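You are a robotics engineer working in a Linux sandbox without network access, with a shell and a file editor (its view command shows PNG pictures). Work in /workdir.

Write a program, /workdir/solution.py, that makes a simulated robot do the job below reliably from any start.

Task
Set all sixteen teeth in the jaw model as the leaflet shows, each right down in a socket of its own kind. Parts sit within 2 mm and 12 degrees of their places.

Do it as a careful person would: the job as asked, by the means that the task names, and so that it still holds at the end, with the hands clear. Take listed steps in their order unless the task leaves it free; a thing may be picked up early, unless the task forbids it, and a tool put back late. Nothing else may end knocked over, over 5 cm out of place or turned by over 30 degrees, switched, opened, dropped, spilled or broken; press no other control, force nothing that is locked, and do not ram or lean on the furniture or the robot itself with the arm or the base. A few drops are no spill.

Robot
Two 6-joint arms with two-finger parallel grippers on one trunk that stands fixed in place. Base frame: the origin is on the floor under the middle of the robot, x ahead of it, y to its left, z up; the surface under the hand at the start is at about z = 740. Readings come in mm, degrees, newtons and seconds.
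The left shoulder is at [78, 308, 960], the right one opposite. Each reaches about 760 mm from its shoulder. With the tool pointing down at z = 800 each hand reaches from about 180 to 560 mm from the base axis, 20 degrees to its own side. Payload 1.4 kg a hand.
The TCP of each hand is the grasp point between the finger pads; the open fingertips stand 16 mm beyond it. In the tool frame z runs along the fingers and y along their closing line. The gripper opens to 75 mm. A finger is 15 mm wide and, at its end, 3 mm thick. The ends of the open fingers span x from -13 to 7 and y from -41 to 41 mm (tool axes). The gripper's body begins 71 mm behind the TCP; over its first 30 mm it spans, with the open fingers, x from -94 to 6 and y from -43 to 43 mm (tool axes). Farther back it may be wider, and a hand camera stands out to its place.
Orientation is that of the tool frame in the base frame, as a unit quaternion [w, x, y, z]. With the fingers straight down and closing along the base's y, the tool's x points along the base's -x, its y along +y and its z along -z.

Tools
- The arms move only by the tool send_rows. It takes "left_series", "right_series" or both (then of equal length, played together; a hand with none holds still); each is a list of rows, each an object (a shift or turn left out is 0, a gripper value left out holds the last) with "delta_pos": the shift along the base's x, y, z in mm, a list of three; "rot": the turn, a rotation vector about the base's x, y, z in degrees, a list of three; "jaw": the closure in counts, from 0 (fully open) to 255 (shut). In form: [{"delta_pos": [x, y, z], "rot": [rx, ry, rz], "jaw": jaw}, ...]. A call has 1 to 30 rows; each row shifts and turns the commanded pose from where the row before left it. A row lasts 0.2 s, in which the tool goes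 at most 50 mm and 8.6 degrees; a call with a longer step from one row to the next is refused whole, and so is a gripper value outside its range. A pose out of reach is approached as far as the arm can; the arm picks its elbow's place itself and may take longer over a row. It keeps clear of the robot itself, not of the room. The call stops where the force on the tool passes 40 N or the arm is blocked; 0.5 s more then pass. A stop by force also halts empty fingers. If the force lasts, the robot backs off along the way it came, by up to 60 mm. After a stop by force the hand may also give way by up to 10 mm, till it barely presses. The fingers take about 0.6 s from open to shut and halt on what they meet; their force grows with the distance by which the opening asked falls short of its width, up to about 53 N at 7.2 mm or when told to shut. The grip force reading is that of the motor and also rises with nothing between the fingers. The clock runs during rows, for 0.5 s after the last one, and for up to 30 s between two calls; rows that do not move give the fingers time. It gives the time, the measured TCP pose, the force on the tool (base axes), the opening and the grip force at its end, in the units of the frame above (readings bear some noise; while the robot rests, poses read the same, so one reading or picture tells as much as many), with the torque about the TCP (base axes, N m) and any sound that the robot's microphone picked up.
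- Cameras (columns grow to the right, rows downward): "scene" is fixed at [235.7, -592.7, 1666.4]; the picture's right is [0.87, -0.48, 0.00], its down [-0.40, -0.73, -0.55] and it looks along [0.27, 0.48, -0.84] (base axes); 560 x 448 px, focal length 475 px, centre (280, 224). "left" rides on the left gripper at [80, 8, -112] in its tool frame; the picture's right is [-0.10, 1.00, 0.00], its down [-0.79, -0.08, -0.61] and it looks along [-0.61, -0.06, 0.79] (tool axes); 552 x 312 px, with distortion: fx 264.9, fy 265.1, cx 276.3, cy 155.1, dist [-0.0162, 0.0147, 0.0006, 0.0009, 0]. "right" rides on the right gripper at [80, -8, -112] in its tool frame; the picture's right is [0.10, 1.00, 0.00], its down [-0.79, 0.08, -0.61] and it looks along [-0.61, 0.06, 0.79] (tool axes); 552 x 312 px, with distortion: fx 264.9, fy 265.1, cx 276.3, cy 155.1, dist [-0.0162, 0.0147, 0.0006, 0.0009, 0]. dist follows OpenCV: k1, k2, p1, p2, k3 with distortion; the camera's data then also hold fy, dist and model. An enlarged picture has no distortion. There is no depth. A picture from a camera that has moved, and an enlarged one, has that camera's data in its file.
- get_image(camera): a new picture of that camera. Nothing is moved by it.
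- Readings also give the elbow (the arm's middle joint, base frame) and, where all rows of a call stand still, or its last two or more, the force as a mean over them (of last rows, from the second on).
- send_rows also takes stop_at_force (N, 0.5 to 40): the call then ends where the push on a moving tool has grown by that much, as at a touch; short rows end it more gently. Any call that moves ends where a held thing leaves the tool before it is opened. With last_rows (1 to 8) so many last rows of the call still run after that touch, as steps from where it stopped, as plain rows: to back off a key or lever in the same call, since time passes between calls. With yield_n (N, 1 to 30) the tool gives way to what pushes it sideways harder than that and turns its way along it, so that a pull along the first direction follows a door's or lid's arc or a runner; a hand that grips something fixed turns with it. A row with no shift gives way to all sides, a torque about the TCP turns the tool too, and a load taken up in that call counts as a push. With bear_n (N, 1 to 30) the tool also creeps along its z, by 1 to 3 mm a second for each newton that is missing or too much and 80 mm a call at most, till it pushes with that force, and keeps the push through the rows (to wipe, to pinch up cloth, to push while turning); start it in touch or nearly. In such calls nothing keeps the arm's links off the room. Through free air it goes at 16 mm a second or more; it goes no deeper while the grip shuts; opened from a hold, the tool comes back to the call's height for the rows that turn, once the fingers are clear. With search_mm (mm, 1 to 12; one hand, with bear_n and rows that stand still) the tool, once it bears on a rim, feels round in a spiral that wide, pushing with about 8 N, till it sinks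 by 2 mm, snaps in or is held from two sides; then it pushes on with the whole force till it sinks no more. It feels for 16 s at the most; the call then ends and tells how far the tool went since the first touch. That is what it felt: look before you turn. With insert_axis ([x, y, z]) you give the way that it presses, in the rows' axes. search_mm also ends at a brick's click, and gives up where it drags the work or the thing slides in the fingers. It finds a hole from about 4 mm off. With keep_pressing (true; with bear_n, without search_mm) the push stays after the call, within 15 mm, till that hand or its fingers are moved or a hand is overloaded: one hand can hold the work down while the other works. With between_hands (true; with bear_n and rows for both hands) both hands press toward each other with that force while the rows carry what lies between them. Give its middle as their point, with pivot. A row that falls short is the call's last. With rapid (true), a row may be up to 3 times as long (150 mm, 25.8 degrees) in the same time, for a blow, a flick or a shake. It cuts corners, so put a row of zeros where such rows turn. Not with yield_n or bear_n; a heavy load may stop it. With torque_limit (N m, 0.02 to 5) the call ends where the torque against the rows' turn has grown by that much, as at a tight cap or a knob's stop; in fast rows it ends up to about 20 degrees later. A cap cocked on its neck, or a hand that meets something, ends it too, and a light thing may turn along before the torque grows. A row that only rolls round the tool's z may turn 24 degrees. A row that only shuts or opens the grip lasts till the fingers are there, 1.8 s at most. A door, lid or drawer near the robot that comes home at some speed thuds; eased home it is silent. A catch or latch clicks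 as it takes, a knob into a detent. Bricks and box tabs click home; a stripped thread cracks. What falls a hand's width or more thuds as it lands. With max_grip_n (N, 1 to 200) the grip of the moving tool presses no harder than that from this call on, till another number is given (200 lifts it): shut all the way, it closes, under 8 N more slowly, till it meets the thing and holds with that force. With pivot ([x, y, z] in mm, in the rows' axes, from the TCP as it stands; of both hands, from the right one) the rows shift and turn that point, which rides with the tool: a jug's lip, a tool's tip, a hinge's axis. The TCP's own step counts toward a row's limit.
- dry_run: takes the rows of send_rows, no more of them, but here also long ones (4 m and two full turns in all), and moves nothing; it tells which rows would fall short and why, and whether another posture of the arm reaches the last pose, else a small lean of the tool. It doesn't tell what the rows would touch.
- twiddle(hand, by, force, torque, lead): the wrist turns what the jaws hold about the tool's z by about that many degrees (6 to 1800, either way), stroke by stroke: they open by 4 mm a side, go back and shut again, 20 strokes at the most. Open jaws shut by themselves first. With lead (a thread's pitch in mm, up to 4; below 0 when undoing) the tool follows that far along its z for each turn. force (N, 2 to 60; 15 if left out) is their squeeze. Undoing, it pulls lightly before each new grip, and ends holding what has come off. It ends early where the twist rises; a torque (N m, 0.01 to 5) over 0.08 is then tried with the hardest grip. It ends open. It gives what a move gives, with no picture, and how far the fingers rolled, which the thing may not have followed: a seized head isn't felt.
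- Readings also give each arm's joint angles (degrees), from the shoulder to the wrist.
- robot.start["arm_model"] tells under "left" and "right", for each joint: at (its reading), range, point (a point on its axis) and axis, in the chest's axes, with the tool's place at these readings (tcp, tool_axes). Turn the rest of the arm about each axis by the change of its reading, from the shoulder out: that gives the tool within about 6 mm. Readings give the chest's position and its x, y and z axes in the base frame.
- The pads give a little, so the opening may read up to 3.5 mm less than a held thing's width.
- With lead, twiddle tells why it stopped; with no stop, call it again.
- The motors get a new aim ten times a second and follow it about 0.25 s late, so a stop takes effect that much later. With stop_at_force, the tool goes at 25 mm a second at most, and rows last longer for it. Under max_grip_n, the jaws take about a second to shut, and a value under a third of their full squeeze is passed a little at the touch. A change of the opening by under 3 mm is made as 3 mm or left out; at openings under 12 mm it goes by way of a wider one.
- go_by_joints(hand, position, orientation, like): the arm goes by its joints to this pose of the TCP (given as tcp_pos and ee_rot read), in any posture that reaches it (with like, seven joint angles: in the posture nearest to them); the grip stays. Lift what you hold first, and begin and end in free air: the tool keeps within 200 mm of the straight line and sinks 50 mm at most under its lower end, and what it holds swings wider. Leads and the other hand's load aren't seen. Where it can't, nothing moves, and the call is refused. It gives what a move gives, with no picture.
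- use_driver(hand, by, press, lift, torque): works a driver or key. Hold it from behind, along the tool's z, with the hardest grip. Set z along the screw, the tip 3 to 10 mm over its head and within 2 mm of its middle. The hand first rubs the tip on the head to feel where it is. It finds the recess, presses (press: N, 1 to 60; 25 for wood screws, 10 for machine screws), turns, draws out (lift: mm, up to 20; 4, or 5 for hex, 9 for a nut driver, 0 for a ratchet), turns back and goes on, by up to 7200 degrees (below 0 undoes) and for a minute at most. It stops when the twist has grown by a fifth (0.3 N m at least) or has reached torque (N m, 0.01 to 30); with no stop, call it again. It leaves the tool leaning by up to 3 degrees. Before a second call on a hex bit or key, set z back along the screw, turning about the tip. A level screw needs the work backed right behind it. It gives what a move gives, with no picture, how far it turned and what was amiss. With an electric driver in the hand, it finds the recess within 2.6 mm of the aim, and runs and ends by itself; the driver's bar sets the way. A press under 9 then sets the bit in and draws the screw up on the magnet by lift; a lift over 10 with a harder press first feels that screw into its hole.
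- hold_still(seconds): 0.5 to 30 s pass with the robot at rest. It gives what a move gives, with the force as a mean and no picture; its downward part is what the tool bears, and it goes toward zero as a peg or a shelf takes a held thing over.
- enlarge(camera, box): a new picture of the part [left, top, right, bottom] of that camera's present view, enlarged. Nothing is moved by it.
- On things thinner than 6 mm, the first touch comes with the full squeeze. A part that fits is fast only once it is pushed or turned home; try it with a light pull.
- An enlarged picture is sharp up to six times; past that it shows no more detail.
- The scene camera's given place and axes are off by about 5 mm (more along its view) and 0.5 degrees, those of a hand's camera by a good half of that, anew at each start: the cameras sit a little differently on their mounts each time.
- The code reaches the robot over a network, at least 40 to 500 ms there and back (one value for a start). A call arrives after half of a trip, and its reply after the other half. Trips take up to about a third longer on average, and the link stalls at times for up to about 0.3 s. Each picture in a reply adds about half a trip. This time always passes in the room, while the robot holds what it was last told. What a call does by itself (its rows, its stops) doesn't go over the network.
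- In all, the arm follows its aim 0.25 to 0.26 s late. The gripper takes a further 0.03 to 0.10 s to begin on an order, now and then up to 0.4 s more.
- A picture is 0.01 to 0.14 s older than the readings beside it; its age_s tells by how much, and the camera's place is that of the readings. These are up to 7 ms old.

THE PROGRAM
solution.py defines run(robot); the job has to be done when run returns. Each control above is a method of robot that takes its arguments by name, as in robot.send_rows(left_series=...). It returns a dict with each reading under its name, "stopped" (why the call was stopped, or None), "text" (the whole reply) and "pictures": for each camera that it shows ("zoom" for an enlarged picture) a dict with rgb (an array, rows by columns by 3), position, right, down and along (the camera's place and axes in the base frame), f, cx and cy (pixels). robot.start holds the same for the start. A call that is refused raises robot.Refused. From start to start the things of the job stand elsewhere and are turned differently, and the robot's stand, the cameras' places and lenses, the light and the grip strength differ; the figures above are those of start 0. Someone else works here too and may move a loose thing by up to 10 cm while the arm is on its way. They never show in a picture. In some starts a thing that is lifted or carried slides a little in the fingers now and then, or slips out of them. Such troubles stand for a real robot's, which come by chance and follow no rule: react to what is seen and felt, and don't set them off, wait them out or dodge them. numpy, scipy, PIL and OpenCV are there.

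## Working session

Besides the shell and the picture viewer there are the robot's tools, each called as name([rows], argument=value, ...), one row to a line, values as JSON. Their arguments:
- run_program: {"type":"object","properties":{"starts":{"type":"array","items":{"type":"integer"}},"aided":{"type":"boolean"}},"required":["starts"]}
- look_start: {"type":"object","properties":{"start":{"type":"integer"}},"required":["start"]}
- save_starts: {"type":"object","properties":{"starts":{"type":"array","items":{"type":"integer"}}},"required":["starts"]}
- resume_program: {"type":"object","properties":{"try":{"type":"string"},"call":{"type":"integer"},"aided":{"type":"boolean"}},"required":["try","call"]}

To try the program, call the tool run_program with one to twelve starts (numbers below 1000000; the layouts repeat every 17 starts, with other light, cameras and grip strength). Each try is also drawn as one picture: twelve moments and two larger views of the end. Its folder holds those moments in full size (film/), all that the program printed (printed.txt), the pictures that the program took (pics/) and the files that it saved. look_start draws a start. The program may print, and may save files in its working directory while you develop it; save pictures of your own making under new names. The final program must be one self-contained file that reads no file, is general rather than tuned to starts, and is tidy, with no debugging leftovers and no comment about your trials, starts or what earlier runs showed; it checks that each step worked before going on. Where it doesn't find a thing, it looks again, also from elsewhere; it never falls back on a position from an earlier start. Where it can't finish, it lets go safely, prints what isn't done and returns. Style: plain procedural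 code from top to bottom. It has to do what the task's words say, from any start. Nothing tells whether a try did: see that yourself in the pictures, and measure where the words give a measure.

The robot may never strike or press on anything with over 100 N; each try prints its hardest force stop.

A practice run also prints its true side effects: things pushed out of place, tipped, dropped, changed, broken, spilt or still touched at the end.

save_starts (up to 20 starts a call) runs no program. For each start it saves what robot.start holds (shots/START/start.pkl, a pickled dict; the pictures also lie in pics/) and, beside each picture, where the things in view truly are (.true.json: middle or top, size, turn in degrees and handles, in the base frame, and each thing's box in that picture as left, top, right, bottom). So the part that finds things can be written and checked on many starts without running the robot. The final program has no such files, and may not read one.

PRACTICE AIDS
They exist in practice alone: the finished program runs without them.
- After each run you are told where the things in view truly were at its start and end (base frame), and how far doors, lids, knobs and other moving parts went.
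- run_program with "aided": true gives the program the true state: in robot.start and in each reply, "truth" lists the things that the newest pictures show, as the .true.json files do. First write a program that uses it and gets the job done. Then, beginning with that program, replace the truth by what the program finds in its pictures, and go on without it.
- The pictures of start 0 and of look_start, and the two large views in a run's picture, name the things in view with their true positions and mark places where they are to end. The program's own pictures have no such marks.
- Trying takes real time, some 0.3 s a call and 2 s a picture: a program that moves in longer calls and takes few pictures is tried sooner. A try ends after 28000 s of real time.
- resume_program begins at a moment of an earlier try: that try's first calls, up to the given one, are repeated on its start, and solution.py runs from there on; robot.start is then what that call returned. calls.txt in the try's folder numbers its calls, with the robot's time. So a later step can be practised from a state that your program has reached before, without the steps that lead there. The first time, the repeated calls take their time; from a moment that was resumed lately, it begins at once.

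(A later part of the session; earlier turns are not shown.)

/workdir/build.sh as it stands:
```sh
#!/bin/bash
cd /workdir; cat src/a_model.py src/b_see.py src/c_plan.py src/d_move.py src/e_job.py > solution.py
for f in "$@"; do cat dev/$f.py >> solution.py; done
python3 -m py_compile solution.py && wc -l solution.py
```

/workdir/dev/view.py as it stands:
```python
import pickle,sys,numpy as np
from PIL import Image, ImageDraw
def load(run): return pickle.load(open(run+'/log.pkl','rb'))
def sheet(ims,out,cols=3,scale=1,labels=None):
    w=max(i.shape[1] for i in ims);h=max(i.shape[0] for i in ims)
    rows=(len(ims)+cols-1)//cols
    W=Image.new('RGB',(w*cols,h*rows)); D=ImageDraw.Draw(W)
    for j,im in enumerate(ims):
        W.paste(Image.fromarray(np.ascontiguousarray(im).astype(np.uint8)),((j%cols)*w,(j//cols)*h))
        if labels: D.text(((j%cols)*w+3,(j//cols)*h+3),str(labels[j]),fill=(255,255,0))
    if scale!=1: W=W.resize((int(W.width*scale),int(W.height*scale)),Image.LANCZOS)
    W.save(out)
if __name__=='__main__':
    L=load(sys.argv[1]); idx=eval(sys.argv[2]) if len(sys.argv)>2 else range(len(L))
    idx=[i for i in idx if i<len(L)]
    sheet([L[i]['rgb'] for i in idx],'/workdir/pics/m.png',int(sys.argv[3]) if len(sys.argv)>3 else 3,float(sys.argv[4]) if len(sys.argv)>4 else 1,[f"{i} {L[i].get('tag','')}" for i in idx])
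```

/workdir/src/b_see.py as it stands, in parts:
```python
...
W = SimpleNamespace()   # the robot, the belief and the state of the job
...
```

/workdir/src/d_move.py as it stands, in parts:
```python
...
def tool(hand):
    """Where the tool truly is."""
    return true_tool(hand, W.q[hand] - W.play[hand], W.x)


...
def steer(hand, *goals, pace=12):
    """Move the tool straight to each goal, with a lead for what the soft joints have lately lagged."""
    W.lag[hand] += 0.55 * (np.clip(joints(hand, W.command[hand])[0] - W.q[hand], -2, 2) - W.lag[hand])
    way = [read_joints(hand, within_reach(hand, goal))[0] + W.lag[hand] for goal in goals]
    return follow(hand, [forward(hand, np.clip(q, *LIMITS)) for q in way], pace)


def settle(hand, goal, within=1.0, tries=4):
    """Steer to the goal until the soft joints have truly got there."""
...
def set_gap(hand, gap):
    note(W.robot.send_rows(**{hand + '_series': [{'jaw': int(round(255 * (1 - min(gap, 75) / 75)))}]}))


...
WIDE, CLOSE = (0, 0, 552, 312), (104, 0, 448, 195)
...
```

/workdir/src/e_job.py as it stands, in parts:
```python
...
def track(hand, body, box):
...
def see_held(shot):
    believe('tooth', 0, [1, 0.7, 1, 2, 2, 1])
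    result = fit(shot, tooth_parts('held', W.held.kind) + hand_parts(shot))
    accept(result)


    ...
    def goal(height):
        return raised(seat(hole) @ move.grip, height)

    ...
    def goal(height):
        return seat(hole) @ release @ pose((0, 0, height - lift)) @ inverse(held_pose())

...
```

```bash
cd /workdir && cat src/b_see.py
```

```text
# ---------------------------------------------------------------- what is believed
# One Kalman filter holds all that is uncertain: each arm's joint errors, base and camera mount,
# the scene camera's place, the places of jaw and trays, and how the held tooth sits in the fingers.

SPREAD = {'scene': [6, 6, 6, 0.5, 0.5, 0.5], 'tooth': [1, 1, 1, 1, 1, 1]}
for _name in ('jaw',) + TRAYS:
    SPREAD[_name] = [15, 15, 0.5, 4]
for _name in SIDE:
    SPREAD[_name + ' joints'] = [1.2, 1.5, 1.5, 3, 2.5, 2.5]
    SPREAD[_name + ' base'] = [10, 8, 6, 0.3, 0.3, 0.3]
    SPREAD[_name + ' camera'] = [4, 4, 5, 0.3, 0.3, 0.3]
for _name in SIDE:
    SPREAD[_name + ' stretch'] = [3, 3, 2] * len(FADE)
_ends = np.cumsum([len(spread) for spread in SPREAD.values()])
SLOT = {name: np.arange(end - len(SPREAD[name]), end) for name, end in zip(SPREAD, _ends)}

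W = SimpleNamespace()   # the robot, the belief and the state of the job


def believe(name, values, spread):
    """Forget what was known of this part of the belief and start from these values."""
    slot = SLOT[name]
    W.x[slot] = values
    W.cov[slot, :] = W.cov[:, slot] = 0
    W.cov[slot, slot] = np.square(spread)


def drift(name, variance):
    W.cov[SLOT[name], SLOT[name]] += variance


def stretch(hand, q, x):
    """The further shift of the tool with the elbow nearly straight."""
    stages = np.clip((q[..., 2:3] - ELBOWS[:-1]) / np.diff(ELBOWS), 0, 1)
    return stages @ (x[SLOT[hand + ' stretch']].reshape(-1, 3) - np.outer(FADE, x[SLOT[hand + ' base'][:3]]))


def true_tool(hand, q, x):
    return pose(stretch(hand, q, x)) @ nudge(x[SLOT[hand + ' base']]) @ forward(hand, q + x[SLOT[hand + ' joints']])


def read_joints(hand, frames, rounds=12):
    """The readings at which the tool truly is at these poses, and the reach left over."""
    base, aim = inverse(nudge(W.x[SLOT[hand + ' base']])), frames.copy()
    for _ in range(rounds):
        q, spare = joints(hand, base @ aim)
        q -= W.x[SLOT[hand + ' joints']]
        aim[..., :3, 3] += 0.8 * (frames[..., :3, 3] - stretch(hand, q, W.x) - aim[..., :3, 3])
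    return q + W.play[hand], spare


def thing(name, x=None):
    return flat(*(W.x if x is None else x)[SLOT[name]])


def seat(hole):
    return thing(hole.body) @ hole.frame


def camera_pose(shot, x):
    if shot.camera == 'scene':
        return shot.frame @ nudge(x[SLOT['scene']])
    return true_tool(shot.camera, shot.q, x) @ W.mount[shot.camera] @ nudge(x[SLOT[shot.camera + ' camera']])


def in_camera(shot, body, x):
    """A body's pose in the frame of the camera that took the shot."""
    if body in ('tool', 'held'):
        tool = inverse(W.mount[shot.camera] @ nudge(x[SLOT[shot.camera + ' camera']]))
        return tool if body == 'tool' else tool @ W.tooth @ nudge(x[SLOT['tooth']])
    if body == 'tooth':
        return inverse(camera_pose(shot, x)) @ W.tooth @ nudge(x[SLOT['tooth']])
    return inverse(camera_pose(shot, x)) @ thing(body, x)


# ---------------------------------------------------------------- pictures

def picture_pose(picture):
    u, _, v = np.linalg.svd(np.array([picture['right'], picture['down'], picture['along']]).T)
    return pose(picture['position'], u @ v)


def grey_gains(rgb):
    """Channel gains that take out a camera's colour cast and exposure."""
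    pixels = rgb.reshape(-1, 3).astype(np.float32)
    pixels = pixels[(pixels.min(1) > 70) & (pixels.max(1) < 245) & (pixels.max(1) < 1.3 * pixels.min(1))]
    cast = np.median(pixels / pixels.mean(1, keepdims=True), 0)
    return (1 / cast).astype(np.float32)


def develop(camera, picture, gap):
    """A shot: the camera's data and, for each look, an image that is high on what has that look."""
    rgb = cv2.GaussianBlur(picture['rgb'].astype(np.float32) * W.gains[camera], (0, 0), 0.7)
    r, g, b = rgb.transpose(2, 0, 1)
    low, high = rgb.min(2), rgb.max(2)
    shot = SimpleNamespace(camera=camera, frame=picture_pose(picture), f=picture['f'], gap=gap, rgb=rgb,
                           centre=np.array([picture['cx'], picture['cy']]), size=np.array(r.shape[::-1]))
    shot.looks = {'crown': 2 * low - high + 0.5 * np.minimum(r - b, 0),
                  'root': 2 * (g - b) + 0.3 * g,
                  'socket': np.where((r > 1.12 * g) | (g > 150), -g, np.nan),
                  'hole': np.where(b > r, -b, np.nan),
                  'finger': -g,
                  'any': np.dstack([g, b, 3 * (b - r)]),
                  'gum': np.clip((r - np.maximum(g, b)) / 25, 0, 1) * np.clip((g - 60) / 40, 0, 1),
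                  'tray': np.clip((b - r) / (b + 20) / 0.2, 0, 1) * np.clip((b - 50) / 40, 0, 1)}
    if camera != 'scene':
        shot.q = joints(camera, shot.frame @ inverse(W.mount[camera]))[0] - W.play[camera]
        travel = np.abs(shot.q - W.last_q.get(camera, shot.q)).max()
        drift(camera + ' joints', 0.06 ** 2 + 0.2 ** 2 * min(travel / 40, 1))
        drift(camera + ' stretch', (shot.q[2] < ELBOWS[0]) * (0.2 ** 2 + min(travel / 20, 1)))
        W.last_q[camera] = shot.q
    return shot


def pixels(shot, points):
    return points[:, :2] / np.maximum(points[:, 2:], 1) * shot.f + shot.centre


def sample(image, uv):
    uv = uv.astype(np.float32) - 0.5
    return cv2.remap(image, uv[..., 0], uv[..., 1], cv2.INTER_LINEAR, borderValue=(np.nan,) * 3)


# ---------------------------------------------------------------- fitting outlines
# A part is a convex set of points on a body, with a look (or None, if it only hides others).

def part(body, points, look, hole=None):
    return SimpleNamespace(body=body, points=points, look=look, hole=hole)


def hole_part(hole, kind, full):
    if full:
        return part(hole.body, carry(hole.frame, crown_points(kind)), 'crown', hole)
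    return part(hole.body, carry(hole.frame, rings([(0, *MOUTH[kind])])), 'socket' if hole.body == 'jaw' else 'hole', hole)


def rim_part(tray):
    return part(tray, np.array([(x * TRAY_HALF[0], y * TRAY_HALF[1], 0.0) for x in (1, -1) for y in (1, -1)]), 'any')


def body_parts(body, but=None):
    parts = [hole_part(hole, hole.kind, hole.full) for hole in W.holes if hole.body == body and hole is not but]
    return parts if body == 'jaw' else parts + [rim_part(body)]


def tooth_parts(body, kind):
    return [part(body, crown_points(kind), 'crown'), part(body, root_points(kind), 'root')]


def hand_parts(shot, look=None):
    """The fingers and the gripper's body, as a hand's own camera sees them."""
    if shot.camera == 'scene':
        return []
    shank = [(x, y, z) for z, back, thick in [(-6, -24, 7), *FINGER[3:]] for x in (back, 7) for y in (0, thick)]
    parts = [part('tool', np.array(list(itertools.product((-94, 8), (-75, 75), (-55, -85))), float), None)]
    for side in (1, -1):
        for points, its_look in ((shank, None), (FINGERTIP, look)):
            parts.append(part('tool', (np.array(points) + [0, shot.gap / 2, 0]) * [1, side, 1], its_look))
    return parts


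def outlines(shot, parts, x):
    """For each part, points along what can be seen of its outline, with their pixels and outward normals."""
    frames = {body: in_camera(shot, body, x) for body in {p.body for p in parts}}
    seen = [carry(frames[p.body], p.points) for p in parts]
    hidden = np.zeros(shot.size[::-1], np.uint8)
    result = []
    depth = [np.linalg.norm(points.mean(0)) + 1000 * ((p.look == 'any') - (p.body == 'held')) for p, points in zip(parts, seen)]
    for i in np.argsort(depth):
        if seen[i][:, 2].min() < 15:
            continue
        corners = pixels(shot, seen[i])
        hull = cv2.convexHull(corners.astype(np.float32), returnPoints=False).ravel()
        if parts[i].look:
            hull = np.append(hull, hull[0])
            sides = np.diff(corners[hull], axis=0)
            lengths = np.linalg.norm(sides, axis=1) + 1e-9
            along = np.append(0, np.cumsum(lengths))
            scale = shot.f / seen[i][:, 2].mean()
            at = np.arange(0.3, along[-1], max(1.5 * scale, 2))
            points = np.stack([np.interp(at, along, column) for column in parts[i].points[hull].T], 1)
            normal = (sides[:, ::-1] * [1, -1] / lengths[:, None])[np.searchsorted(along, at) - 1]
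            uv = pixels(shot, carry(frames[parts[i].body], points))
            free = ((uv > 3) & (uv < shot.size - 3)).all(1)
            free[free] = hidden[uv[free, 1].astype(int), uv[free, 0].astype(int)] == 0
            if free.any():
                result.append(SimpleNamespace(part=parts[i], points=points[free], uv=uv[free], normal=normal[free],
                                              scale=scale, share=free.mean()))
        border = [np.round(np.clip(corners[hull], -5000, 5000)).astype(np.int32)]
        cv2.fillPoly(hidden, border, 1)
        cv2.polylines(hidden, border, True, 1, 2)
    return result


def find_edges(shot, line, reach):
    """How many pixels outside each outline point the picture shows an edge; nan where it shows none."""
    reach = max(reach * line.scale, 2.0)
    steps, half = np.linspace(-reach, reach, 41), max(1.0, reach / 6)
    inner, outer = (sample(shot.looks[line.part.look], line.uv[:, None] + line.normal[:, None] * (steps + d)[:, None])
                    for d in (-half, half))
    contrast = np.nan_to_num(inner - outer)
    if contrast.ndim == 3:
        contrast = np.abs(contrast).max(2)
    best = (contrast * (1 - 0.4 * (steps / reach) ** 2)).argmax(1)
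    good = (contrast[np.arange(len(best)), best] > 10) & (best > 0) & (best < 40)
    return np.where(good, steps[best], np.nan)


def agreement(shot, lines):
    """The share of the outline points at which the picture shows an edge, and their number."""
    hits = [np.abs(find_edges(shot, line, 2.5)) < max(0.7 * line.scale, 0.7) for line in lines]
    return (np.concatenate(hits).mean(), sum(map(len, hits))) if hits else (0.0, 0)


def evidence(shot, line, reach, frame, slopes, step):
    """Normal equations from one outline. It may be a little off as a whole: wider, or shifted."""
    offset = find_edges(shot, line, reach)
    good = np.isfinite(offset)
    offset, normal, points = offset[good], line.normal[good], np.pad(line.points[good], ((0, 0), (0, 1)), constant_values=1)
    seen = points @ frame[:3].T
    outward = np.column_stack([normal, -(normal * seen[:, :2]).sum(1) / seen[:, 2]]) * shot.f / seen[:, 2:]
    slope = np.einsum('kij,mj,mi->mk', slopes[:, :3], points, outward)
    rows = np.column_stack([slope, np.hypot(0.15, 0.25 * line.scale) * np.column_stack([normal, np.full(len(normal), 1.5)])])
    weighted = rows.T / (0.4 ** 2 + (0.5 * line.scale) ** 2 + (offset * 3 / reach) ** 2)
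    normals = weighted @ np.column_stack([rows, offset + slope @ step])
    normals[-3:, -4:-1] += np.eye(3)
    normals = normals[:-3] - normals[:-3, -4:-1] @ np.linalg.solve(normals[-3:, -4:-1], normals[-3:])
    return normals[:, :-4], normals[:, -1]


def fit(shot, parts, start=None, reaches=(5, 3.5, 2.5, 2, 1.5)):
    """The belief that brings the parts' outlines onto the picture's edges (iterated Kalman update)."""
    x = (W.x if start is None else start).copy()
    bodies = {p.body for p in parts if p.look}
    names = [body for body in bodies if body in SLOT] + ['tooth'] * ('held' in bodies)
    names += ['scene'] if shot.camera == 'scene' else [shot.camera + what for what in (' joints', ' base', ' stretch', ' camera')]
    used, eye = np.concatenate([SLOT[name] for name in names]), np.eye(len(x))
    for reach in reaches:
        frames = {body: in_camera(shot, body, x) for body in bodies}
        slopes = {body: np.array([(in_camera(shot, body, x + 0.01 * eye[k]) - frames[body]) / 0.01 for k in used]) for body in bodies}
        information, pull = 0 * eye, 0 * x
        for line in outlines(shot, parts, x):
            more, towards = evidence(shot, line, reach, frames[line.part.body], slopes[line.part.body], (x - W.x)[used])
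            information[np.ix_(used, used)] += more
            pull[used] += towards
        cov = np.linalg.solve(eye + W.cov @ information, W.cov)
        x = W.x + cov @ pull
    lines = outlines(shot, parts, x)
    share, count = agreement(shot, lines)
    return SimpleNamespace(x=x, cov=(cov + cov.T) / 2, lines=lines, share=share, count=count)


def best_fit(shot, parts, enough, tries=20):
    """A fit from the belief and, while none is good enough, from guesses round it."""
    best = None
    for attempt in range(tries):
        guess = W.random.multivariate_normal(W.x, 4 * W.cov, check_valid='ignore') if attempt else W.x
        result = fit(shot, parts, guess, (8, 5, 3.5, 2.5, 2, 1.5))
        if best is None or result.share * result.count > best.share * best.count:
            best = result
        if best.share > enough:
            break
    best.attempt = attempt
    return best


def accept(result):
    W.x, W.cov = result.x, result.cov


# ---------------------------------------------------------------- searching for jaw and trays

def top_view(shot, x, look, middle, half, z, step):
    """The picture as seen from above on the plane at height z; rows run along x, columns along y."""
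    grid = np.arange(-half, half + 1, step)
    points = np.stack(np.meshgrid(middle[0] + grid, middle[1] + grid, [z], indexing='ij'), -1).reshape(-1, 3)
    uv = pixels(shot, carry(inverse(camera_pose(shot, x)), points)).reshape(len(grid), len(grid), 2)
    return np.nan_to_num(sample(shot.looks[look], uv))


def template(body, yaw, half, step):
    """High where the gum, or a tray's top, would show from above; low in the holes and round about."""
    image = np.zeros((2 * int(half / step) + 1,) * 2, np.float32)

    def corners(points):
        return [np.round(carry(flat(0, 0, 0, yaw), points)[:, 1::-1] / step + len(image) // 2).astype(np.int32)]

    holes = [hole for hole in W.holes if hole.body == body]
    if body == 'jaw':
        arch = corners(sorted((hole.frame[:3, 3] for hole in holes), key=lambda place: place[1]))
        cv2.polylines(image, arch, False, -0.5, int(64 / step))
        cv2.polylines(image, arch, False, 1, int(42 / step))
    else:
        for border, value in ((22, -0.7), (0, 1)):
            a, b = np.add(TRAY_HALF, border)
            cv2.fillPoly(image, corners([(a, b, 0), (-a, b, 0), (-a, -b, 0), (a, -b, 0)]), value)
    for hole in holes:
        cv2.fillPoly(image, corners(carry(hole.frame, rings([(0, *MOUTH[hole.kind])]))), -1.5)
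    return image


def likeliest(shots, x, body, span, yaws, keep_off=()):
    """The belief x with the body put where the pictures most look like it, within span of its place."""
    step, half = 3, 222 if body == 'jaw' else 165
    span, middle = step * int(span / step), x[SLOT[body]]
    view = np.max([top_view(shot, x, 'gum' if body == 'jaw' else 'tray', middle, span + half, middle[2], step) for shot in shots], 0)
    scores = np.array([cv2.matchTemplate(view, template(body, yaw, half, step), cv2.TM_CCORR) for yaw in yaws])
    grid = np.arange(-span, span + 1, step)
    xs, ys = np.meshgrid(middle[0] + grid, middle[1] + grid, indexing='ij')
    for place, radius in keep_off:
        scores[:, np.hypot(xs - place[0], ys - place[1]) < radius] = -np.inf
    k, i, j = np.unravel_index(scores.argmax(), scores.shape)
    x = x.copy()
    x[SLOT[body]] = xs[i, j], ys[i, j], middle[2], yaws[k]
    return x


def lock_on(shot, body, parts, enough=0.85, tries=40):
    """Fit a body that may be centimetres from where it is believed, from many guesses."""
    best = None
    for attempt in range(tries):
        guess = W.random.multivariate_normal(W.x, W.cov, check_valid='ignore') if attempt else W.x
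        guess = likeliest([shot], guess, body, 48, guess[SLOT[body]][3] + np.arange(-10, 11, 2.5))
        guess[SLOT[body][:2]] += W.random.normal(0, 3, 2)
        result = fit(shot, parts, guess, (9, 7, 5, 3.5, 2.5, 2, 1.5))
        if best is None or result.share * result.count > best.share * best.count:
            best = result
        if best.share > enough:
            break
    best.attempt = attempt
    return best
```

```bash
cd /workdir && cat src/c_plan.py src/d_move.py
```

```text
# ---------------------------------------------------------------- room to move

def hand_points(hand, gap):
    """Points on the underside of fingers, gripper and camera, each with the clearance it needs."""
    points = []
    for z in np.linspace(16, -52, 18):
        back, thick = (np.interp(-z, -FINGER[:, 0], FINGER[:, k]) for k in (1, 2))
        points += [(x, side * (gap / 2 + y), z, 1.5) for x in np.linspace(back, 7, 4) for y in (0, thick / 2, thick) for side in (1, -1)]
    for y in np.linspace(-1, 1, 9):
        points += [(x, y * (gap / 2 + 33), -55, 4) for x in np.linspace(-94, 8, 8)]
        points += [(x, y * half, z, 4) for x in (-94, 8) for half, z in ((gap / 2 + 33, -68), (45, -88))]
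    camera = np.array([83, 8 * SIDE[hand], -112])
    for way in itertools.product((-1, 0, 1), repeat=3):
        if any(way):
            points.append((*(camera + 16 * np.array(way) / np.linalg.norm(way)), 5))
    points += [(x, x * camera[1] / 83, -110, 4) for x in (10, 30, 50)]
    return np.array(points)


def swept_points(hand):
    points = hand_points(hand, max(W.gap[hand], 40))
    if W.held and W.held.hand == hand:
        points = np.vstack([points, np.pad(carry(held_pose(), root_points(W.held.kind)), ((0, 0), (0, 1)))])
    return points


def height_map(but=None):
    """The height of whatever stands on the table, in cells of 1 mm from x = 0, y = -900."""
    blocks = []

    def block(frame, x0, x1, y0, y1, top):
        blocks.append((top, carry(frame, [(x0, y0, 0), (x1, y0, 0), (x1, y1, 0), (x0, y1, 0)])))

    jaw = thing('jaw')
    block(jaw, -40, 220, -132, 132, TABLE_Z + 13)
    for distance, height in ((250, 60), (270, 160), (305, 280)):   # the leaflet leans back behind the jaw
        block(jaw, distance, 600, -900, 900, TABLE_Z + height)
    for side in (1, -1):
        block(jaw, 186, 236, side * 88, side * 128, GUM_Z + 30)
        block(jaw, 145, 600, side * 485, side * 900, TABLE_Z + 280)   # the bench beyond the work counts as taken
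    for tray in TRAYS:
        block(thing(tray), -TRAY_HALF[0] - 2, TRAY_HALF[0] + 2, -TRAY_HALF[1] - 2, TRAY_HALF[1] + 2, TRAY_Z)
    for hole in W.holes:
        frame = seat(hole)
        if hole.body == 'jaw':
            block(frame, -24, 24, -23, 23, GUM_Z)
        if hole.full and hole is not but:
            for (_, a0, b0), (z, a1, b1) in zip(CROWN[hole.kind], CROWN[hole.kind][1:]):
                blocks.append((frame[2, 3] + z, carry(frame, rings([(0, max(a0, a1) + 1, max(b0, b1) + 1)]))))
    heights = np.full((1100, 1800), TABLE_Z, np.float32)
    for top, corners in sorted(blocks, key=lambda item: item[0]):
        cv2.fillPoly(heights, [np.round(corners[:, 1::-1] + [900, 0]).astype(np.int32)], float(top))
    return heights


def clearance(heights, frames, points):
    """For each tool pose, the least height by which the points clear things, beyond what they need."""
    at = points[:, :3] @ frames[:, :3, :3].transpose(0, 2, 1) + frames[:, None, :3, 3]
    below = heights[np.clip(at[..., 0] + 0.5, 0, 1099).astype(int), np.clip(at[..., 1] + 900.5, 0, 1799).astype(int)]
    return (at[..., 2] - points[:, 3] - below).min(1)


def tightness(room):
    """A cost that is small while there is room, steep once the margin is eaten into, and then infinite."""
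    return np.where(room > -3, np.exp(-np.maximum(room, 0) / 4) - 8 * np.minimum(room, 0), np.inf)


def reach_cost(hand, frames, least=3):
    """The joints' limits hold for the readings and for the true angles alike."""
    read, spare = read_joints(hand, frames, 5)
    angles = abs(np.array([read, joints(hand, frames)[0]]) - [0, 0, 0, 0, 90, 0]).max(0)
    return 1.5 * tightness(np.minimum(spare - least, ([80, 110, 135, 85, 78, 114] - angles).min(-1)))


def pose_cost(hand, frames, rise, heights, gap):
    """The cost of working at each tool pose, coming down to it from rise above."""
    cost = reach_cost(hand, frames) + reach_cost(hand, raised(frames, rise), 2) / 2
    fine = np.isfinite(cost)
    if fine.any():
        points = hand_points(hand, gap)
        tips, rest = (clearance(heights, frames[fine], points[which]) for which in (points[:, 2] > -5, points[:, 2] <= -5))
        cost[fine] += tightness(np.where(tips > 0, rest, np.minimum(tips, rest)))
    return cost


# ---------------------------------------------------------------- choosing grips

HALF_TURN = flat(0, 0, 0, 180)
PAD = np.array([0.5, 0, 11])   # the spot between the pads that takes the crown
# A grip: across the tooth (0) or along the row (1), pitch, roll.
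GRIPS = np.array(list(itertools.product((0, 1), range(-15, 67, 3), (0, -5, 5, -10, 10, -15, 15))))
GRIP_HEIGHT = {WISDOM: (9, 10), MOLAR: (10, 11), PREMOLAR: (11, 12), CANINE: (10.5, 16), INCISOR: (9, 21.5)}
GRIP_COST = 1.5 * GRIPS[:, 0] + ((GRIPS[:, 1] - 15) / 40) ** 2 + 0.3 * abs(GRIPS[:, 2])
# A way to let go: height over the seat, lean, twist.
RELEASES = sorted(((0.12 * lift + 0.4 * lean + 0.15 * abs(twist), lift, lean, twist)
                   for lift in (4, 9, 13, 17) for lean in (0, 7) for twist in (0, -8, 8)))


def width(kind, axis):
    return 2 * max(section[2 - axis] for section in CROWN[kind])


def grip_poses(kind):
    """The tool's pose in the tooth's frame for every grip."""
    frames = []
    for axis, pitch, roll in GRIPS:
        rotation = pointing(90 * axis, pitch, roll)
        corners = np.array([(x, y * (width(kind, axis) / 2 + 8), 16) for x in (-6, 7) for y in (1, -1)])
        height = max(GRIP_HEIGHT[kind][axis], 2.5 - ((corners - PAD) @ rotation[2]).min())
        frames.append(pose([0, 0, height] - rotation @ PAD, rotation))
    return np.array(frames)


def pick_costs(hand, hole, grips):
    """For every grip on the tooth in this hole: its cost and the tooth's frame to use (it has two like sides)."""
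    heights, costs = height_map(hole), np.zeros((2, len(grips)))
    for k, flip in enumerate((np.eye(4), HALF_TURN)):
        for axis in (0, 1):
            own = GRIPS[:, 0] == axis
            costs[k, own] = pose_cost(hand, seat(hole) @ flip @ grips[own], 38, heights, width(hole.kind, axis) + 10)
    return costs.min(0), np.array([np.eye(4), HALF_TURN])[costs.argmin(0)]


def place_costs(hand, hole, grips, gap, heights):
    """For every grip: the cost of the best way to let go into this hole, and the tooth's pose in the hole's frame."""
    best, frames = np.full(len(grips), np.inf), np.tile(np.eye(4), (len(grips), 1, 1))
    across = abs(grips[:, 1, 1]) > abs(grips[:, 0, 1])
    for (base, lift, lean, twist), flip, axis in itertools.product(RELEASES, (0, 180), (0, 1)):
        todo = np.nonzero((best > base) & (across != axis))[0]
        if len(todo):
            tooth = flat(0, 0, 0, flip + twist) @ nudge([0, 0, 0, lean * axis, -lean * (1 - axis), 0]) @ pose((0, 0, lift))
            cost = base + pose_cost(hand, seat(hole) @ tooth @ grips[todo], 34 - lift, heights, gap[todo].max() + 6)
            better = cost < best[todo]
            best[todo[better]], frames[todo[better]] = cost[better], tooth
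    return best, frames


def plan(kind):
    """The next tooth of this kind to move, such that the others still find a socket each."""
    sources = [hole for hole in W.holes if hole.kind == kind and hole.full and hole.body != 'jaw']
    sockets = [hole for hole in W.holes if hole.kind == kind and not hole.full and hole.body == 'jaw']
    grips, heights = grip_poses(kind), height_map()
    gap = np.array([width(kind, axis) for axis in GRIPS[:, 0]])
    table, moves = np.full((len(sources), len(sockets)), 999.0), {}
    for hand in SIDE:
        picks = [pick_costs(hand, hole, grips) for hole in sources]
        some = np.nonzero(np.isfinite([cost for cost, _ in picks]).any(0))[0]
        for j, socket in enumerate(sockets):
            placing = place_costs(hand, socket, grips[some], gap[some], heights)[0]
            for i, (picking, flips) in enumerate(picks):
                total = picking[some] + placing + GRIP_COST[some]
                if len(some) and total.min() < table[i, j]:
                    k = some[total.argmin()]
                    table[i, j] = total.min()
                    moves[i, j] = SimpleNamespace(hand=hand, source=sources[i], target=socket, grip=flips[k] @ grips[k],
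                                                  width=gap[k], cost=total.min(), style=GRIPS[k])
    pairs = [pair for pair in zip(*linear_sum_assignment(table)) if pair in moves]
    return min((moves[pair] for pair in pairs), key=lambda move: move.cost - 10 * move.target.frame[0, 3], default=None)


# ---------------------------------------------------------------- moving

class Trouble(Exception):
    """A step has not worked."""


def note(reply):
    for hand in SIDE:
        w, *rest = reply[hand + '_ee_rot']
        W.read[hand] = pose(reply[hand + '_tcp_pos'], Rotation.from_quat([*rest, w]).as_matrix())
        q = joints(hand, W.read[hand])[0]
        W.play[hand] = np.clip(W.play[hand] + (q - W.q.get(hand, q)) / 2, -PLAY, PLAY)
        W.q[hand] = q
        W.gap[hand] = reply[hand + '_finger_gap']
    return reply


def tool(hand):
    """Where the tool truly is."""
    return true_tool(hand, W.q[hand] - W.play[hand], W.x)


def apart(a, b):
    """How far apart two poses are; a millimetre of height counts as 0.4 and a degree as 0.7."""
    return np.hypot(np.linalg.norm((a - b)[:3, 3] * [1, 1, 0.4]), 0.7 * np.linalg.norm(turn_of(a[:3, :3] @ b[:3, :3].T)))


def follow(hand, frames, pace=40, **options):
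    """Command these poses one after the other. False if the arm was stopped."""
    rows = []
    for frame in frames:
        shift, spin = frame[:3, 3] - W.command[hand][:3, 3], turn_of(frame[:3, :3] @ W.command[hand][:3, :3].T)
        count = int(max(np.linalg.norm(shift) / pace, np.linalg.norm(spin) / 7)) + 1
        rows += [{'delta_pos': (shift / count).tolist(), 'rot': (spin / count).tolist()}] * count
        W.command[hand] = frame
    for first in range(0, len(rows), 30):
        reply = note(W.robot.send_rows(**{hand + '_series': rows[first:first + 30]}, **options))
        if reply['stopped'] or 'out of reach' in reply['text']:
            W.command[hand] = W.read[hand]
            return False
    return True


def steer(hand, *goals, pace=12):
    """Move the tool straight to each goal, with a lead for what the soft joints have lately lagged."""
    W.lag[hand] += 0.55 * (np.clip(joints(hand, W.command[hand])[0] - W.q[hand], -2, 2) - W.lag[hand])
    way = [read_joints(hand, within_reach(hand, goal))[0] + W.lag[hand] for goal in goals]
    return follow(hand, [forward(hand, np.clip(q, *LIMITS)) for q in way], pace)


def settle(hand, goal, within=1.0, tries=4):
    """Steer to the goal until the soft joints have truly got there."""
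    for _ in range(tries):
        if apart(tool(hand), goal) < within:
            break
        if not steer(hand, goal):
            raise Trouble('the hand met something')


def within_reach(hand, goal):
    """The goal, drawn back toward the shoulder as far as the arm needs."""
    for _ in range(5):
        missing = 2 - read_joints(hand, goal)[1]
        way = np.array([60, SIDE[hand] * 300]) - goal[:2, 3]
        goal = pose((*(max(missing, 0) * way / np.linalg.norm(way)), 0)) @ goal
    return goal


def route(hand, start, end):
    """A way through joint space from start to end, lifted at the shoulder as far as needed to clear everything."""
    heights, points = np.maximum(cv2.dilate(height_map(), np.ones((13, 13))), GUM_Z + 25), swept_points(hand)
    options = []
    for lift in (0, 4, 8, 12, 17, 23, 30):
        corners = [start, end]
        corners[1:1] = [q + [0, -lift, 0, np.clip(84 - q[3], 0, lift), 0, 0] for q in corners]
        legs = [np.linspace(a, b, int(np.max(abs(b - a) / [3, 3, 3, 5, 5, 5])) + 2)[1:] for a, b in zip(corners, corners[1:])]
        room = clearance(heights, np.array([true_tool(hand, q, W.x) for q in np.linspace(corners[1], corners[2], 40)]), points).min()
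        options.append((room, np.vstack(legs if lift else legs[1:2])))
        if room > 15:
            break
    return max(options, key=lambda option: option[0])[1]


def travel(hand, goal=None, q=None):
    """Swing through free air to a pose of the tool, or to these joint readings."""
    if hand != W.active:
        other, W.active = W.active, hand
        if other:
            park(other)
    end = read_joints(hand, within_reach(hand, goal))[0] if q is None else q
    way, W.lag[hand] = route(hand, joints(hand, W.command[hand])[0], end), np.zeros(6)
    if not follow(hand, [forward(hand, np.clip(q, *LIMITS)) for q in way]):
        raise Trouble('the arm was stopped on its way')


def park(hand):
    end = joints(hand, pose((170, SIDE[hand] * 500, 1010), pointing(SIDE[hand] * 60, 0)))[0]
    follow(hand, [forward(hand, q) for q in route(hand, joints(hand, W.command[hand])[0], end)])


def set_gap(hand, gap):
    note(W.robot.send_rows(**{hand + '_series': [{'jaw': int(round(255 * (1 - min(gap, 75) / 75)))}]}))


def held_pose():
    """The held tooth in the tool's frame."""
    return W.tooth @ nudge(W.x[SLOT['tooth']])


# ---------------------------------------------------------------- looking

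WIDE, CLOSE = (0, 0, 552, 312), (104, 0, 448, 195)


def take(camera, box=None):
    if box is None:
        return develop(camera, W.robot.get_image(camera=camera)['pictures'][camera], 0)
    return develop(camera, W.robot.enlarge(camera=camera, box=list(box))['pictures']['zoom'], W.gap.get(camera, 0))


def view_pose(hand, point, distance, pitch=0, swing=0):
    """A tool pose whose camera has the point just above the fingertips in its picture."""
    radial = np.degrees(np.arctan2(point[1] - SIDE[hand] * 300, point[0] - 60))
    frames, costs = [], []
    for yaw, lean, further in itertools.product((0, -20, 20), range(-15, 60, 5), (0, -40, 40)):
        rotation = pointing(radial + swing + yaw, lean)
        camera = point - (distance + further) * rotation @ [-0.39, 0, 0.92]
        frames.append(pose(camera - rotation @ W.mount[hand][:3, 3], rotation))
        costs.append(abs(yaw) / 10 + abs(lean - pitch) / 5 + abs(further) / 20)
    frames = np.array(frames)
    costs = costs + reach_cost(hand, frames, 10) + 999 * (clearance(height_map(), frames, hand_points(hand, 75)) < 40)
    return frames[costs.argmin()] if costs.min() < 999 else None


def look_at(hand, point, distance, pitch=0, swing=0):
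    goal = view_pose(hand, np.asarray(point, float), distance, pitch, swing)
    if goal is None:
        raise Trouble('no view of the place')
    travel(hand, goal)
    return take(hand, WIDE)


def scene_parts(shot, body, but=None):
    """All that a shot may show of a body, with the fingers and what they hold."""
    parts = body_parts(body, but) + hand_parts(shot)
    if W.held and W.held.hand == shot.camera:
        parts += [part('held', p.points, None) for p in tooth_parts('held', W.held.kind)]
    return parts
```

```bash
cd /workdir && cat src/e_job.py dev/hooks.py dev/off.py
```

```text
# ---------------------------------------------------------------- finding the things

def begin(robot):
    start = robot.start
    vars(W).clear()
    W.robot, W.read, W.gap, W.q, W.last_q, W.random = robot, {}, {}, {}, {}, np.random.default_rng(0)
    W.play, W.lag = ({hand: np.zeros(6) for hand in SIDE} for _ in range(2))
    note(start)
    W.command, W.active, W.held, W.tooth = dict(W.read), None, None, np.eye(4)
    W.found, W.measured = set(), set()
    W.gains = {camera: grey_gains(picture['rgb']) for camera, picture in start['pictures'].items()}
    W.mount = {hand: inverse(W.read[hand]) @ picture_pose(start['pictures'][hand]) for hand in SIDE}
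    W.x, W.cov = np.zeros(_ends[-1]), np.diag(np.square(np.concatenate(list(SPREAD.values()))))
    W.holes = [SimpleNamespace(body='jaw', kind=kind, frame=flat(x, side * y, 0, side * yaw), full=False)
               for side in (1, -1) for kind, x, y, yaw in SOCKETS]
    W.holes += [SimpleNamespace(body=tray, kind=WISDOM, frame=flat(x, y, 0, 0), full=True) for tray in TRAYS for x, y in TRAY_HOLES]
    W.x[SLOT['jaw']] = 520, 0, GUM_Z, 0
    for tray in TRAYS:
        W.x[SLOT[tray]] = 520, 0, TRAY_Z, 0


def measure_camera(hand):
    """Find where the hand's camera sits, from the fingertips in its picture."""
    shot = take(hand, (138, 50, 414, 206))
    result = fit(shot, hand_parts(shot, 'finger'), None, (12, 9, 6, 4, 3, 2, 1.5))
    if result.share > 0.75:
        accept(result)
    return result.share > 0.75


def name_teeth(shot, tray):
    """How well each kind of crown matches each hole of a tray."""
    scores = []
    for hole in W.holes:
        if hole.body == tray:
            row = []
            for kind in ORDER:
                lines = outlines(shot, [hole_part(hole, kind, True)] + hand_parts(shot), W.x)
                offsets = np.concatenate([find_edges(shot, line, 3) / line.scale for line in lines] + [[np.nan] * 5])
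                row.append(np.nan_to_num(np.exp(-offsets ** 2 / 2)).mean())
            scores.append(row)
    return np.array(scores)


def middle_of(body):
    return carry(thing(body), (80 * (body == 'jaw'), 0, 0))


def nearer_hand(point):
    return 'left' if point[1] > thing('jaw')[1, 3] / 2 else 'right'


def study(hand, body, distance, pitch):
    """Look at a body from afar and fix its place. The shot, or None if the picture does not match."""
    shot = look_at(hand, middle_of(body), distance, pitch)
    if hand not in W.measured and measure_camera(hand):
        W.measured.add(hand)
    result = lock_on(shot, body, (body_parts(body) if body == 'jaw' else [rim_part(body)]) + hand_parts(shot))
    if result.share > 0.8:
        accept(result)
        return shot
    return None


def find(body, shots, span, yaws):
    """Find a body in these pictures, else in new ones from both hands, and confirm it from close by."""
    middle = W.x[SLOT[body]]
    others = [(middle_of(other), 190 if 'jaw' in (body, other) else 130) for other in W.found - {body}]
    for pitch in (10, 25, None):
        W.x[SLOT[body]] = middle
        believe(body, likeliest(shots, W.x, body, span, yaws, others)[SLOT[body]], SPREAD[body])
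        hand = nearer_hand(middle_of(body))
        shot = view_pose(hand, middle_of(body), 350) is not None and study(hand, body, 350, 0)
        if shot:
            W.found.add(body)
            return shot
        if pitch:
            shots = [look_at(hand, (480, SIDE[hand] * y, TRAY_Z), 420, pitch) for hand in SIDE for y in (100, 350)]
    raise Trouble('the ' + body + ' is not to be found')


def measure_stretch(hand):
    """Watch the jaw while the elbow straightens, to learn how the arm's error changes."""
    x, y, _ = middle_of('jaw') - [60, SIDE[hand] * 300, 0]
    for elbow in ELBOWS[1:]:
        shoulder = 73 - 0.46 * elbow
        travel(hand, q=np.array([-SIDE[hand] * np.degrees(np.arctan2(y, x)), shoulder, elbow, 165 - shoulder - elbow, 90, 0]))
        track(hand, 'jaw', WIDE)


def survey():
    """Find the jaw and the trays, and tell the teeth apart."""
    shots = [develop('scene', W.robot.start['pictures']['scene'], 0)]
    for hand in SIDE:
        park(hand)
    shots.append(take('scene'))
    find('jaw', shots, 330, np.arange(-45, 46, 3))
    scores = []
    for tray in TRAYS:
        shot = find(tray, shots, 600, np.arange(-180, 0, 4))
        views = [shot, study(shot.camera, tray, 300, 25)]
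        scores.append(sum(name_teeth(view, tray) for view in views if view))
        for distance, pitch in ((380, 0), (300, 35)):
            study(shot.camera, 'jaw', distance, pitch)
        measure_stretch(shot.camera)
    kinds = [hole.kind for hole in W.holes if hole.body == 'jaw']
    choice = linear_sum_assignment(-np.vstack(scores)[:, [ORDER.index(kind) for kind in kinds]])[1]
    for hole, k in zip([hole for hole in W.holes if hole.body != 'jaw'], choice):
        hole.kind = kinds[k]


# ---------------------------------------------------------------- picking and placing

def track(hand, body, box):
    shot = take(hand, box)
    result = best_fit(shot, scene_parts(shot, body), 0.65)
    if result.share < 0.5:
        raise Trouble('lost sight of the ' + body)
    accept(result)
    return shot


def see_held(shot):
    believe('tooth', 0, [1, 0.7, 1, 2, 2, 1])
    result = fit(shot, tooth_parts('held', W.held.kind) + hand_parts(shot))
    accept(result)


def staging(hand, goal, point):
    """A pose near the goal, with room round it, from which the hand's camera has the point well in its picture."""
    back = goal[:3, :3] @ [1, 0, -1] * [1, 1, 0]
    back /= np.linalg.norm(back)
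    options = np.array(list(itertools.product(range(0, 150, 15), (-15, 0, 15), (0, 7, 14, 21))))
    frames = np.array([pose(goal[:3, 3] + distance * back + [0, 0, up], turn(tilt * np.cross(back, (0, 0, 1))) @ goal[:3, :3])
                       for distance, up, tilt in options])
    seen = np.array([carry(inverse(frame @ W.mount[hand]), point) for frame in frames])
    room = clearance(cv2.dilate(height_map(), np.ones((17, 17))), frames, swept_points(hand))
    costs = (abs(options) @ [1 / 60, 1 / 15, 1 / 7] + reach_cost(hand, frames, 5) + np.maximum(12 - room, 0)
             + 30 * np.maximum(-0.3 - seen[:, 1] / seen[:, 2], 0))
    return frames[costs.argmin()]


def pick(move):
    hand, hole = move.hand, move.source

    def goal(height):
        return raised(seat(hole) @ move.grip, height)

    set_gap(hand, move.width + 10)
    travel(hand, staging(hand, goal(55), seat(hole)[:3, 3]))
    track(hand, hole.body, WIDE)
    steer(hand, goal(44), goal(26))
    track(hand, hole.body, CLOSE)
    settle(hand, goal(24), 1.5)
    steer(hand, goal(1))
    settle(hand, goal(0))
    note(W.robot.send_rows(**{hand + '_series': [{'jaw': 255}]}, max_grip_n=25))
    if abs(W.gap[hand] - move.width + 1) > 3:
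        raise Trouble('the fingers did not close on the tooth')
    W.tooth = inverse(tool(hand)) @ seat(hole)
    W.tooth[1, 3] -= carry(W.tooth, (0, 0, 10))[1]
    W.held, hole.full = SimpleNamespace(hand=hand, kind=hole.kind), False
    steer(hand, raised(tool(hand), 44), pace=8)
    see_held(take(hand, CLOSE))


def place(hand, hole):
    cost, release = place_costs(hand, hole, inverse(held_pose())[None], np.array([W.gap[hand]]), height_map())
    if np.isinf(cost[0]):
        raise Trouble('the socket is out of reach')
    release = release[0]
    lift = np.linalg.norm(release[:3, 3])

    def goal(height):
        return seat(hole) @ release @ pose((0, 0, height - lift)) @ inverse(held_pose())

    travel(hand, staging(hand, goal(80), seat(hole)[:3, 3]))
    if W.gap[hand] < 10:
        W.held = None
        raise Trouble('lost the tooth')
    track(hand, hole.body, WIDE)
    steer(hand, goal(68), goal(40))
    for attempt in range(3):
        see_held(track(hand, hole.body, CLOSE))
        settle(hand, goal(34))
        steer(hand, goal(33), goal(lift), pace=6)
        if tool(hand)[2, 3] - goal(lift)[2, 3] < 6:
            break
        steer(hand, goal(40))
    settle(hand, goal(lift), 2, 1)
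    set_gap(hand, W.gap[hand] + 7)
    W.held, hole.full = None, True
    steer(hand, raised(tool(hand), 42), pace=8)
    track(hand, hole.body, CLOSE)


def run(robot):
    begin(robot)
    survey()
    for kind in ORDER:
        for _ in range(7):
            move = plan(kind) if any(hole.kind == kind and hole.body != 'jaw' and hole.full for hole in W.holes) else None
            if not move:
                break
            try:
                pick(move)
                place(move.hand, move.target)
            except Trouble as trouble:
                print(kind, trouble, _T['t'])
                _say('TROUBLE', trouble)
                take('scene')
                if W.held:
                    return
                set_gap(move.hand, move.width + 10)
                steer(move.hand, raised(tool(move.hand), 40))
                take(move.hand, WIDE)
    park(W.active)


# ======== development hooks
import pickle, copy, sys, traceback, time
np.set_printoptions(suppress=True, linewidth=170, precision=2)
_LOG = []; _MOV = []; _F = open('trace.txt', 'w'); _T = {'t': 0, 'n': 0}
def _say(*a): print(*a, file=_F, flush=True)
def _hname(h): return f"{h.body}#{[id(o) for o in W.holes].index(id(h))}:{h.kind[:3]}"
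def _state(): return copy.deepcopy({k: v for k, v in vars(W).items() if k not in ('robot', 'random')})
_develop = develop
def develop(camera, picture, gap):
    shot = _develop(camera, picture, gap)
    shot.index = len(_LOG)
    _LOG.append(dict(picture={k: v for k, v in picture.items()}, cam=camera, gap=gap, rgb=picture['rgb'], state=_state(), tag=sys._getframe(2).f_code.co_name, fits=[], truth=_T.get('truth'), call=_T.get('calls')))
    return shot
_accept = accept
def accept(r):
    if _LOG:
        _LOG[r.shot.index]['fits'].append([(l.part.look, l.uv) for l in r.lines])
    d = ''
    for b in sorted({l.part.body for l in r.lines}):
        p = np.concatenate([l.points for l in r.lines if l.part.body == b]).mean(0)
        a0, a1 = in_camera(r.shot, b, W.x), in_camera(r.shot, b, r.x)
        d += f" {b} moved {carry(inverse(a0) @ a1, p) - p}"
        if b in ('held', 'tooth'): d += f" x {r.x[SLOT['tooth']]}"
    _say(f"   pic {r.shot.index} {sys._getframe(1).f_code.co_name} share {r.share:.2f}/{r.count} att {getattr(r, 'attempt', '')}{d}")
    _accept(r)
_fit = fit
def fit(shot, *a, **k):
    r = _fit(shot, *a, **k); r.shot = shot; return r
_note = note
def note(reply):
    _T['t'] = reply['time']; _T['n'] += 1; _T['r'] = reply
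    if reply.get('stopped'): _say('   STOP', reply['stopped'], reply['text'][:300].replace('\n', ' '))
    elif 'text' in reply and any(w in reply['text'] for w in ('short', 'sound', 'heard', 'thud', 'click')): _say('   TEXT', [l for l in reply['text'].split('\n') if any(w in l for w in ('short', 'sound', 'heard', 'thud', 'click'))])
    _note(reply)
    if hasattr(W, 'command'): _MOV.append((reply['time'], {h: (W.command[h].copy(), W.read[h].copy(), reply[h + '_joint angles'], reply[h + '_wrist_force']) for h in SIDE}, W.active))
    return reply
_steer = steer
def steer(hand, *goals, **k):
    goal = goals[-1]; before = goal[:3, 3] - tool(hand)[:3, 3]
    ok = _steer(hand, *goals, **k); t = tool(hand)
    _say(f"      steer {before} -> {goal[:3, 3] - t[:3, 3]} rot {turn_of(goal[:3, :3] @ t[:3, :3].T)} F {_T['r'][hand + '_wrist_force']} gap {W.gap[hand]} t {_T['t']}")
    return ok
class _Robot:
    def __init__(s, r): s.r = r; s.start = r.start; s.Refused = r.Refused
    def __getattr__(s, n):
        def f(**k):
            rep = getattr(s.r, n)(**k); _T['calls'] = _T.get('calls', 0) + 1; _T['truth'] = rep.get('truth'); return rep
        return f
_pick = pick
def pick(move):
    _say(f"PICK call {_T['calls']} t {_T['t']} {move.hand} {_hname(move.source)} -> {_hname(move.target)} {move.style} cost {move.cost:.1f} seat {seat(move.source)[:3, 3]} -> {seat(move.target)[:3, 3]}")
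    return _pick(move)
_place_costs = place_costs
def place_costs(hand, hole, grips, *a):
    c, f = _place_costs(hand, hole, grips, *a)
    if len(grips) == 1: _say(f"  PLACE cost {c} at {f[0][:3, 3]} rot {turn_of(f[0][:3, :3])} gap {W.gap[hand]}")
    return c, f
_run = run
def run(robot):
    try: (experiment if 'experiment' in globals() else _run)(_Robot(robot))
    except BaseException: print(traceback.format_exc()[-200:]); _say(traceback.format_exc())
    finally:
        _say('END', _T['t'], {k: W.x[v].round(1).tolist() for k, v in SLOT.items()})
        _say('SEATS', [(h.kind[:3], seat(h)[:3, 3].round(1).tolist(), round(turn_of(seat(h)[:3, :3])[2])) for h in W.holes if h.body == 'jaw'])
        pickle.dump(_LOG, open('log.pkl', 'wb')); pickle.dump(_MOV, open('mov.pkl', 'wb'))
import sys,pickle,time,copy; sys.path.insert(0,'/workdir/dev')
from view import load,sheet
for f in ('a_model','b_see','c_plan','d_move','e_job'): exec(open(f'/workdir/src/{f}.py').read())
np.set_printoptions(suppress=True,linewidth=170,precision=2)
LAYS=pickle.load(open('/workdir/dev/layouts.pkl','rb'))
FULLK={'mol':MOLAR,'inc':INCISOR,'pre':PREMOLAR,'wis':WISDOM,'can':CANINE}
LAY={'left':['mol','inc','pre','wis','can','mol','inc','pre'],'right':['pre','mol','inc','can','wis','inc','pre','mol']}
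def setup(s):
    st=pickle.load(open(f'/workdir/shots/{s}/start.pkl','rb'))
    begin(SimpleNamespace(start=st))
    for b,h in zip(TRAYS,SIDE):
        for o,k in zip([o for o in W.holes if o.body==b],LAY[h]): o.kind=FULLK[k]
        x,y,a=LAYS[s][h]; W.x[SLOT[b]]=(x,y,TRAY_Z,a)
    x,y,a=LAYS[s]['jaw']; W.x[SLOT['jaw']]=(x,y,GUM_Z,a)
    return st
def shotof(p): return develop(p['cam'],p,p['state'].get(p['cam']+'_finger_gap',0))
def restore(e):
    vars(W).update(copy.deepcopy(e['state'])); W.random=np.random.default_rng(0); c=W.cov.copy()
    sh=develop(e['cam'],e['picture'],e['gap']); W.cov=c; return sh
def overlay(shot,lines,k=2):
    im=cv2.resize(np.clip(shot.rgb,0,255).astype(np.uint8),None,fx=k,fy=k,interpolation=cv2.INTER_CUBIC)
    for l in lines:
        o=find_edges(shot,l,2.5)
        for u,e in zip(l.uv,o): cv2.circle(im,(int(u[0]*k),int(u[1]*k)),1,(0,255,0) if abs(e)<max(.7*l.scale,.7) else (255,0,0) if np.isfinite(e) else (255,255,0),-1 )
    return im
```

```bash
cd /workdir && python3 - <<'E'
s=open('src/e_job.py').read()
old=s[s.index("    for attempt in range(3):\n        see_held(track"):s.index("    set_gap(hand, W.gap[hand] + 7)")]
new='''    for attempt in range(3):
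        for _ in range(3):
            before = goal(34)[:3, 3] - tool(hand)[:3, 3]
            see_held(track(hand, hole.body, CLOSE))
            change = np.linalg.norm((goal(34)[:3, 3] - tool(hand)[:3, 3] - before)[:2])
            settle(hand, goal(34))
            if change < 3:
                break
        steer(hand, goal(33), goal(lift), pace=6)
        if tool(hand)[2, 3] - goal(lift)[2, 3] < 11:
            settle(hand, goal(lift), 2, 1)
        if tool(hand)[2, 3] - goal(lift)[2, 3] < 6:
            break
        steer(hand, goal(40))
'''
s=s.replace(old,new)
open('src/e_job.py','w').write(s)
E
./build.sh hooks && timeout 550 python3 dev/t6.py "[3,7,12]" 0 2>&1 | tail -12; cat dev/t6.py
```

```text
1077 solution.py
3  [] [] 14
7  [] [] 15
12  [] [] [pick -0.33 6.6 41] 14
exec(open('/workdir/dev/off.py').read())
for s in eval(sys.argv[1]):
    setup(s); txt=''; t0=time.time()
    for b in ('jaw',)+TRAYS: W.x[SLOT[b][0]]+=float(sys.argv[2])
    for h in SIDE:
        txt+=' '+str([view_pose(h,middle_of('jaw'),d,p) is not None for d,p in ((380,0),(300,35),(350,0))]+[view_pose(h,thing(TRAYS[h=='right'])[:3,3],d,p) is not None for d,p in ((350,0),(300,25))]+[view_pose(h,np.array((480,SIDE[h]*y,TRAY_Z)),420,10) is not None for y in (100,350)]).replace('True','').replace(', ','')
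    for kind in ORDER:
        while any(h.kind==kind and h.body=='jaw' and not h.full for h in W.holes):
            m=plan(kind)
            if m is None: txt+=f' {kind[:3]}:NONE'; break
            W.held=None; W.gap[m.hand]=m.width+10
            def chk(g,hole,tag):
                global txt
                f=staging(m.hand,g,seat(hole)[:3,3]); p=carry(inverse(f@W.mount[m.hand]),seat(hole)[:3,3])
                room=clearance(cv2.dilate(height_map(), np.ones((17, 17))), f[None], swept_points(m.hand))[0]
                if p[1]/p[2]<-.4 or reach_cost(m.hand,f)>1.5 or room<8: txt+=f" [{tag} {p[1]/p[2]:.2f} {float(reach_cost(m.hand,f)):.1f} {room:.0f}]"
            chk(raised(seat(m.source)@m.grip,55),m.source,'pick')
            m.source.full=False; W.tooth=inverse(m.grip); W.held=SimpleNamespace(hand=m.hand,kind=kind); W.gap[m.hand]=m.width
            c,r=place_costs(m.hand,m.target,m.grip[None],np.array([m.width]),height_map())
            chk(seat(m.target)@r[0]@pose((0,0,80-np.linalg.norm(r[0][:3,3])))@m.grip,m.target,'place')
            m.target.full=True
            if m.cost>4: txt+=f" {kind[:3]}:{m.hand[0]}{m.style.tolist()}c{m.cost:.1f}".replace(', ',',')
    print(s,txt,round(time.time()-t0),flush=True)
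```

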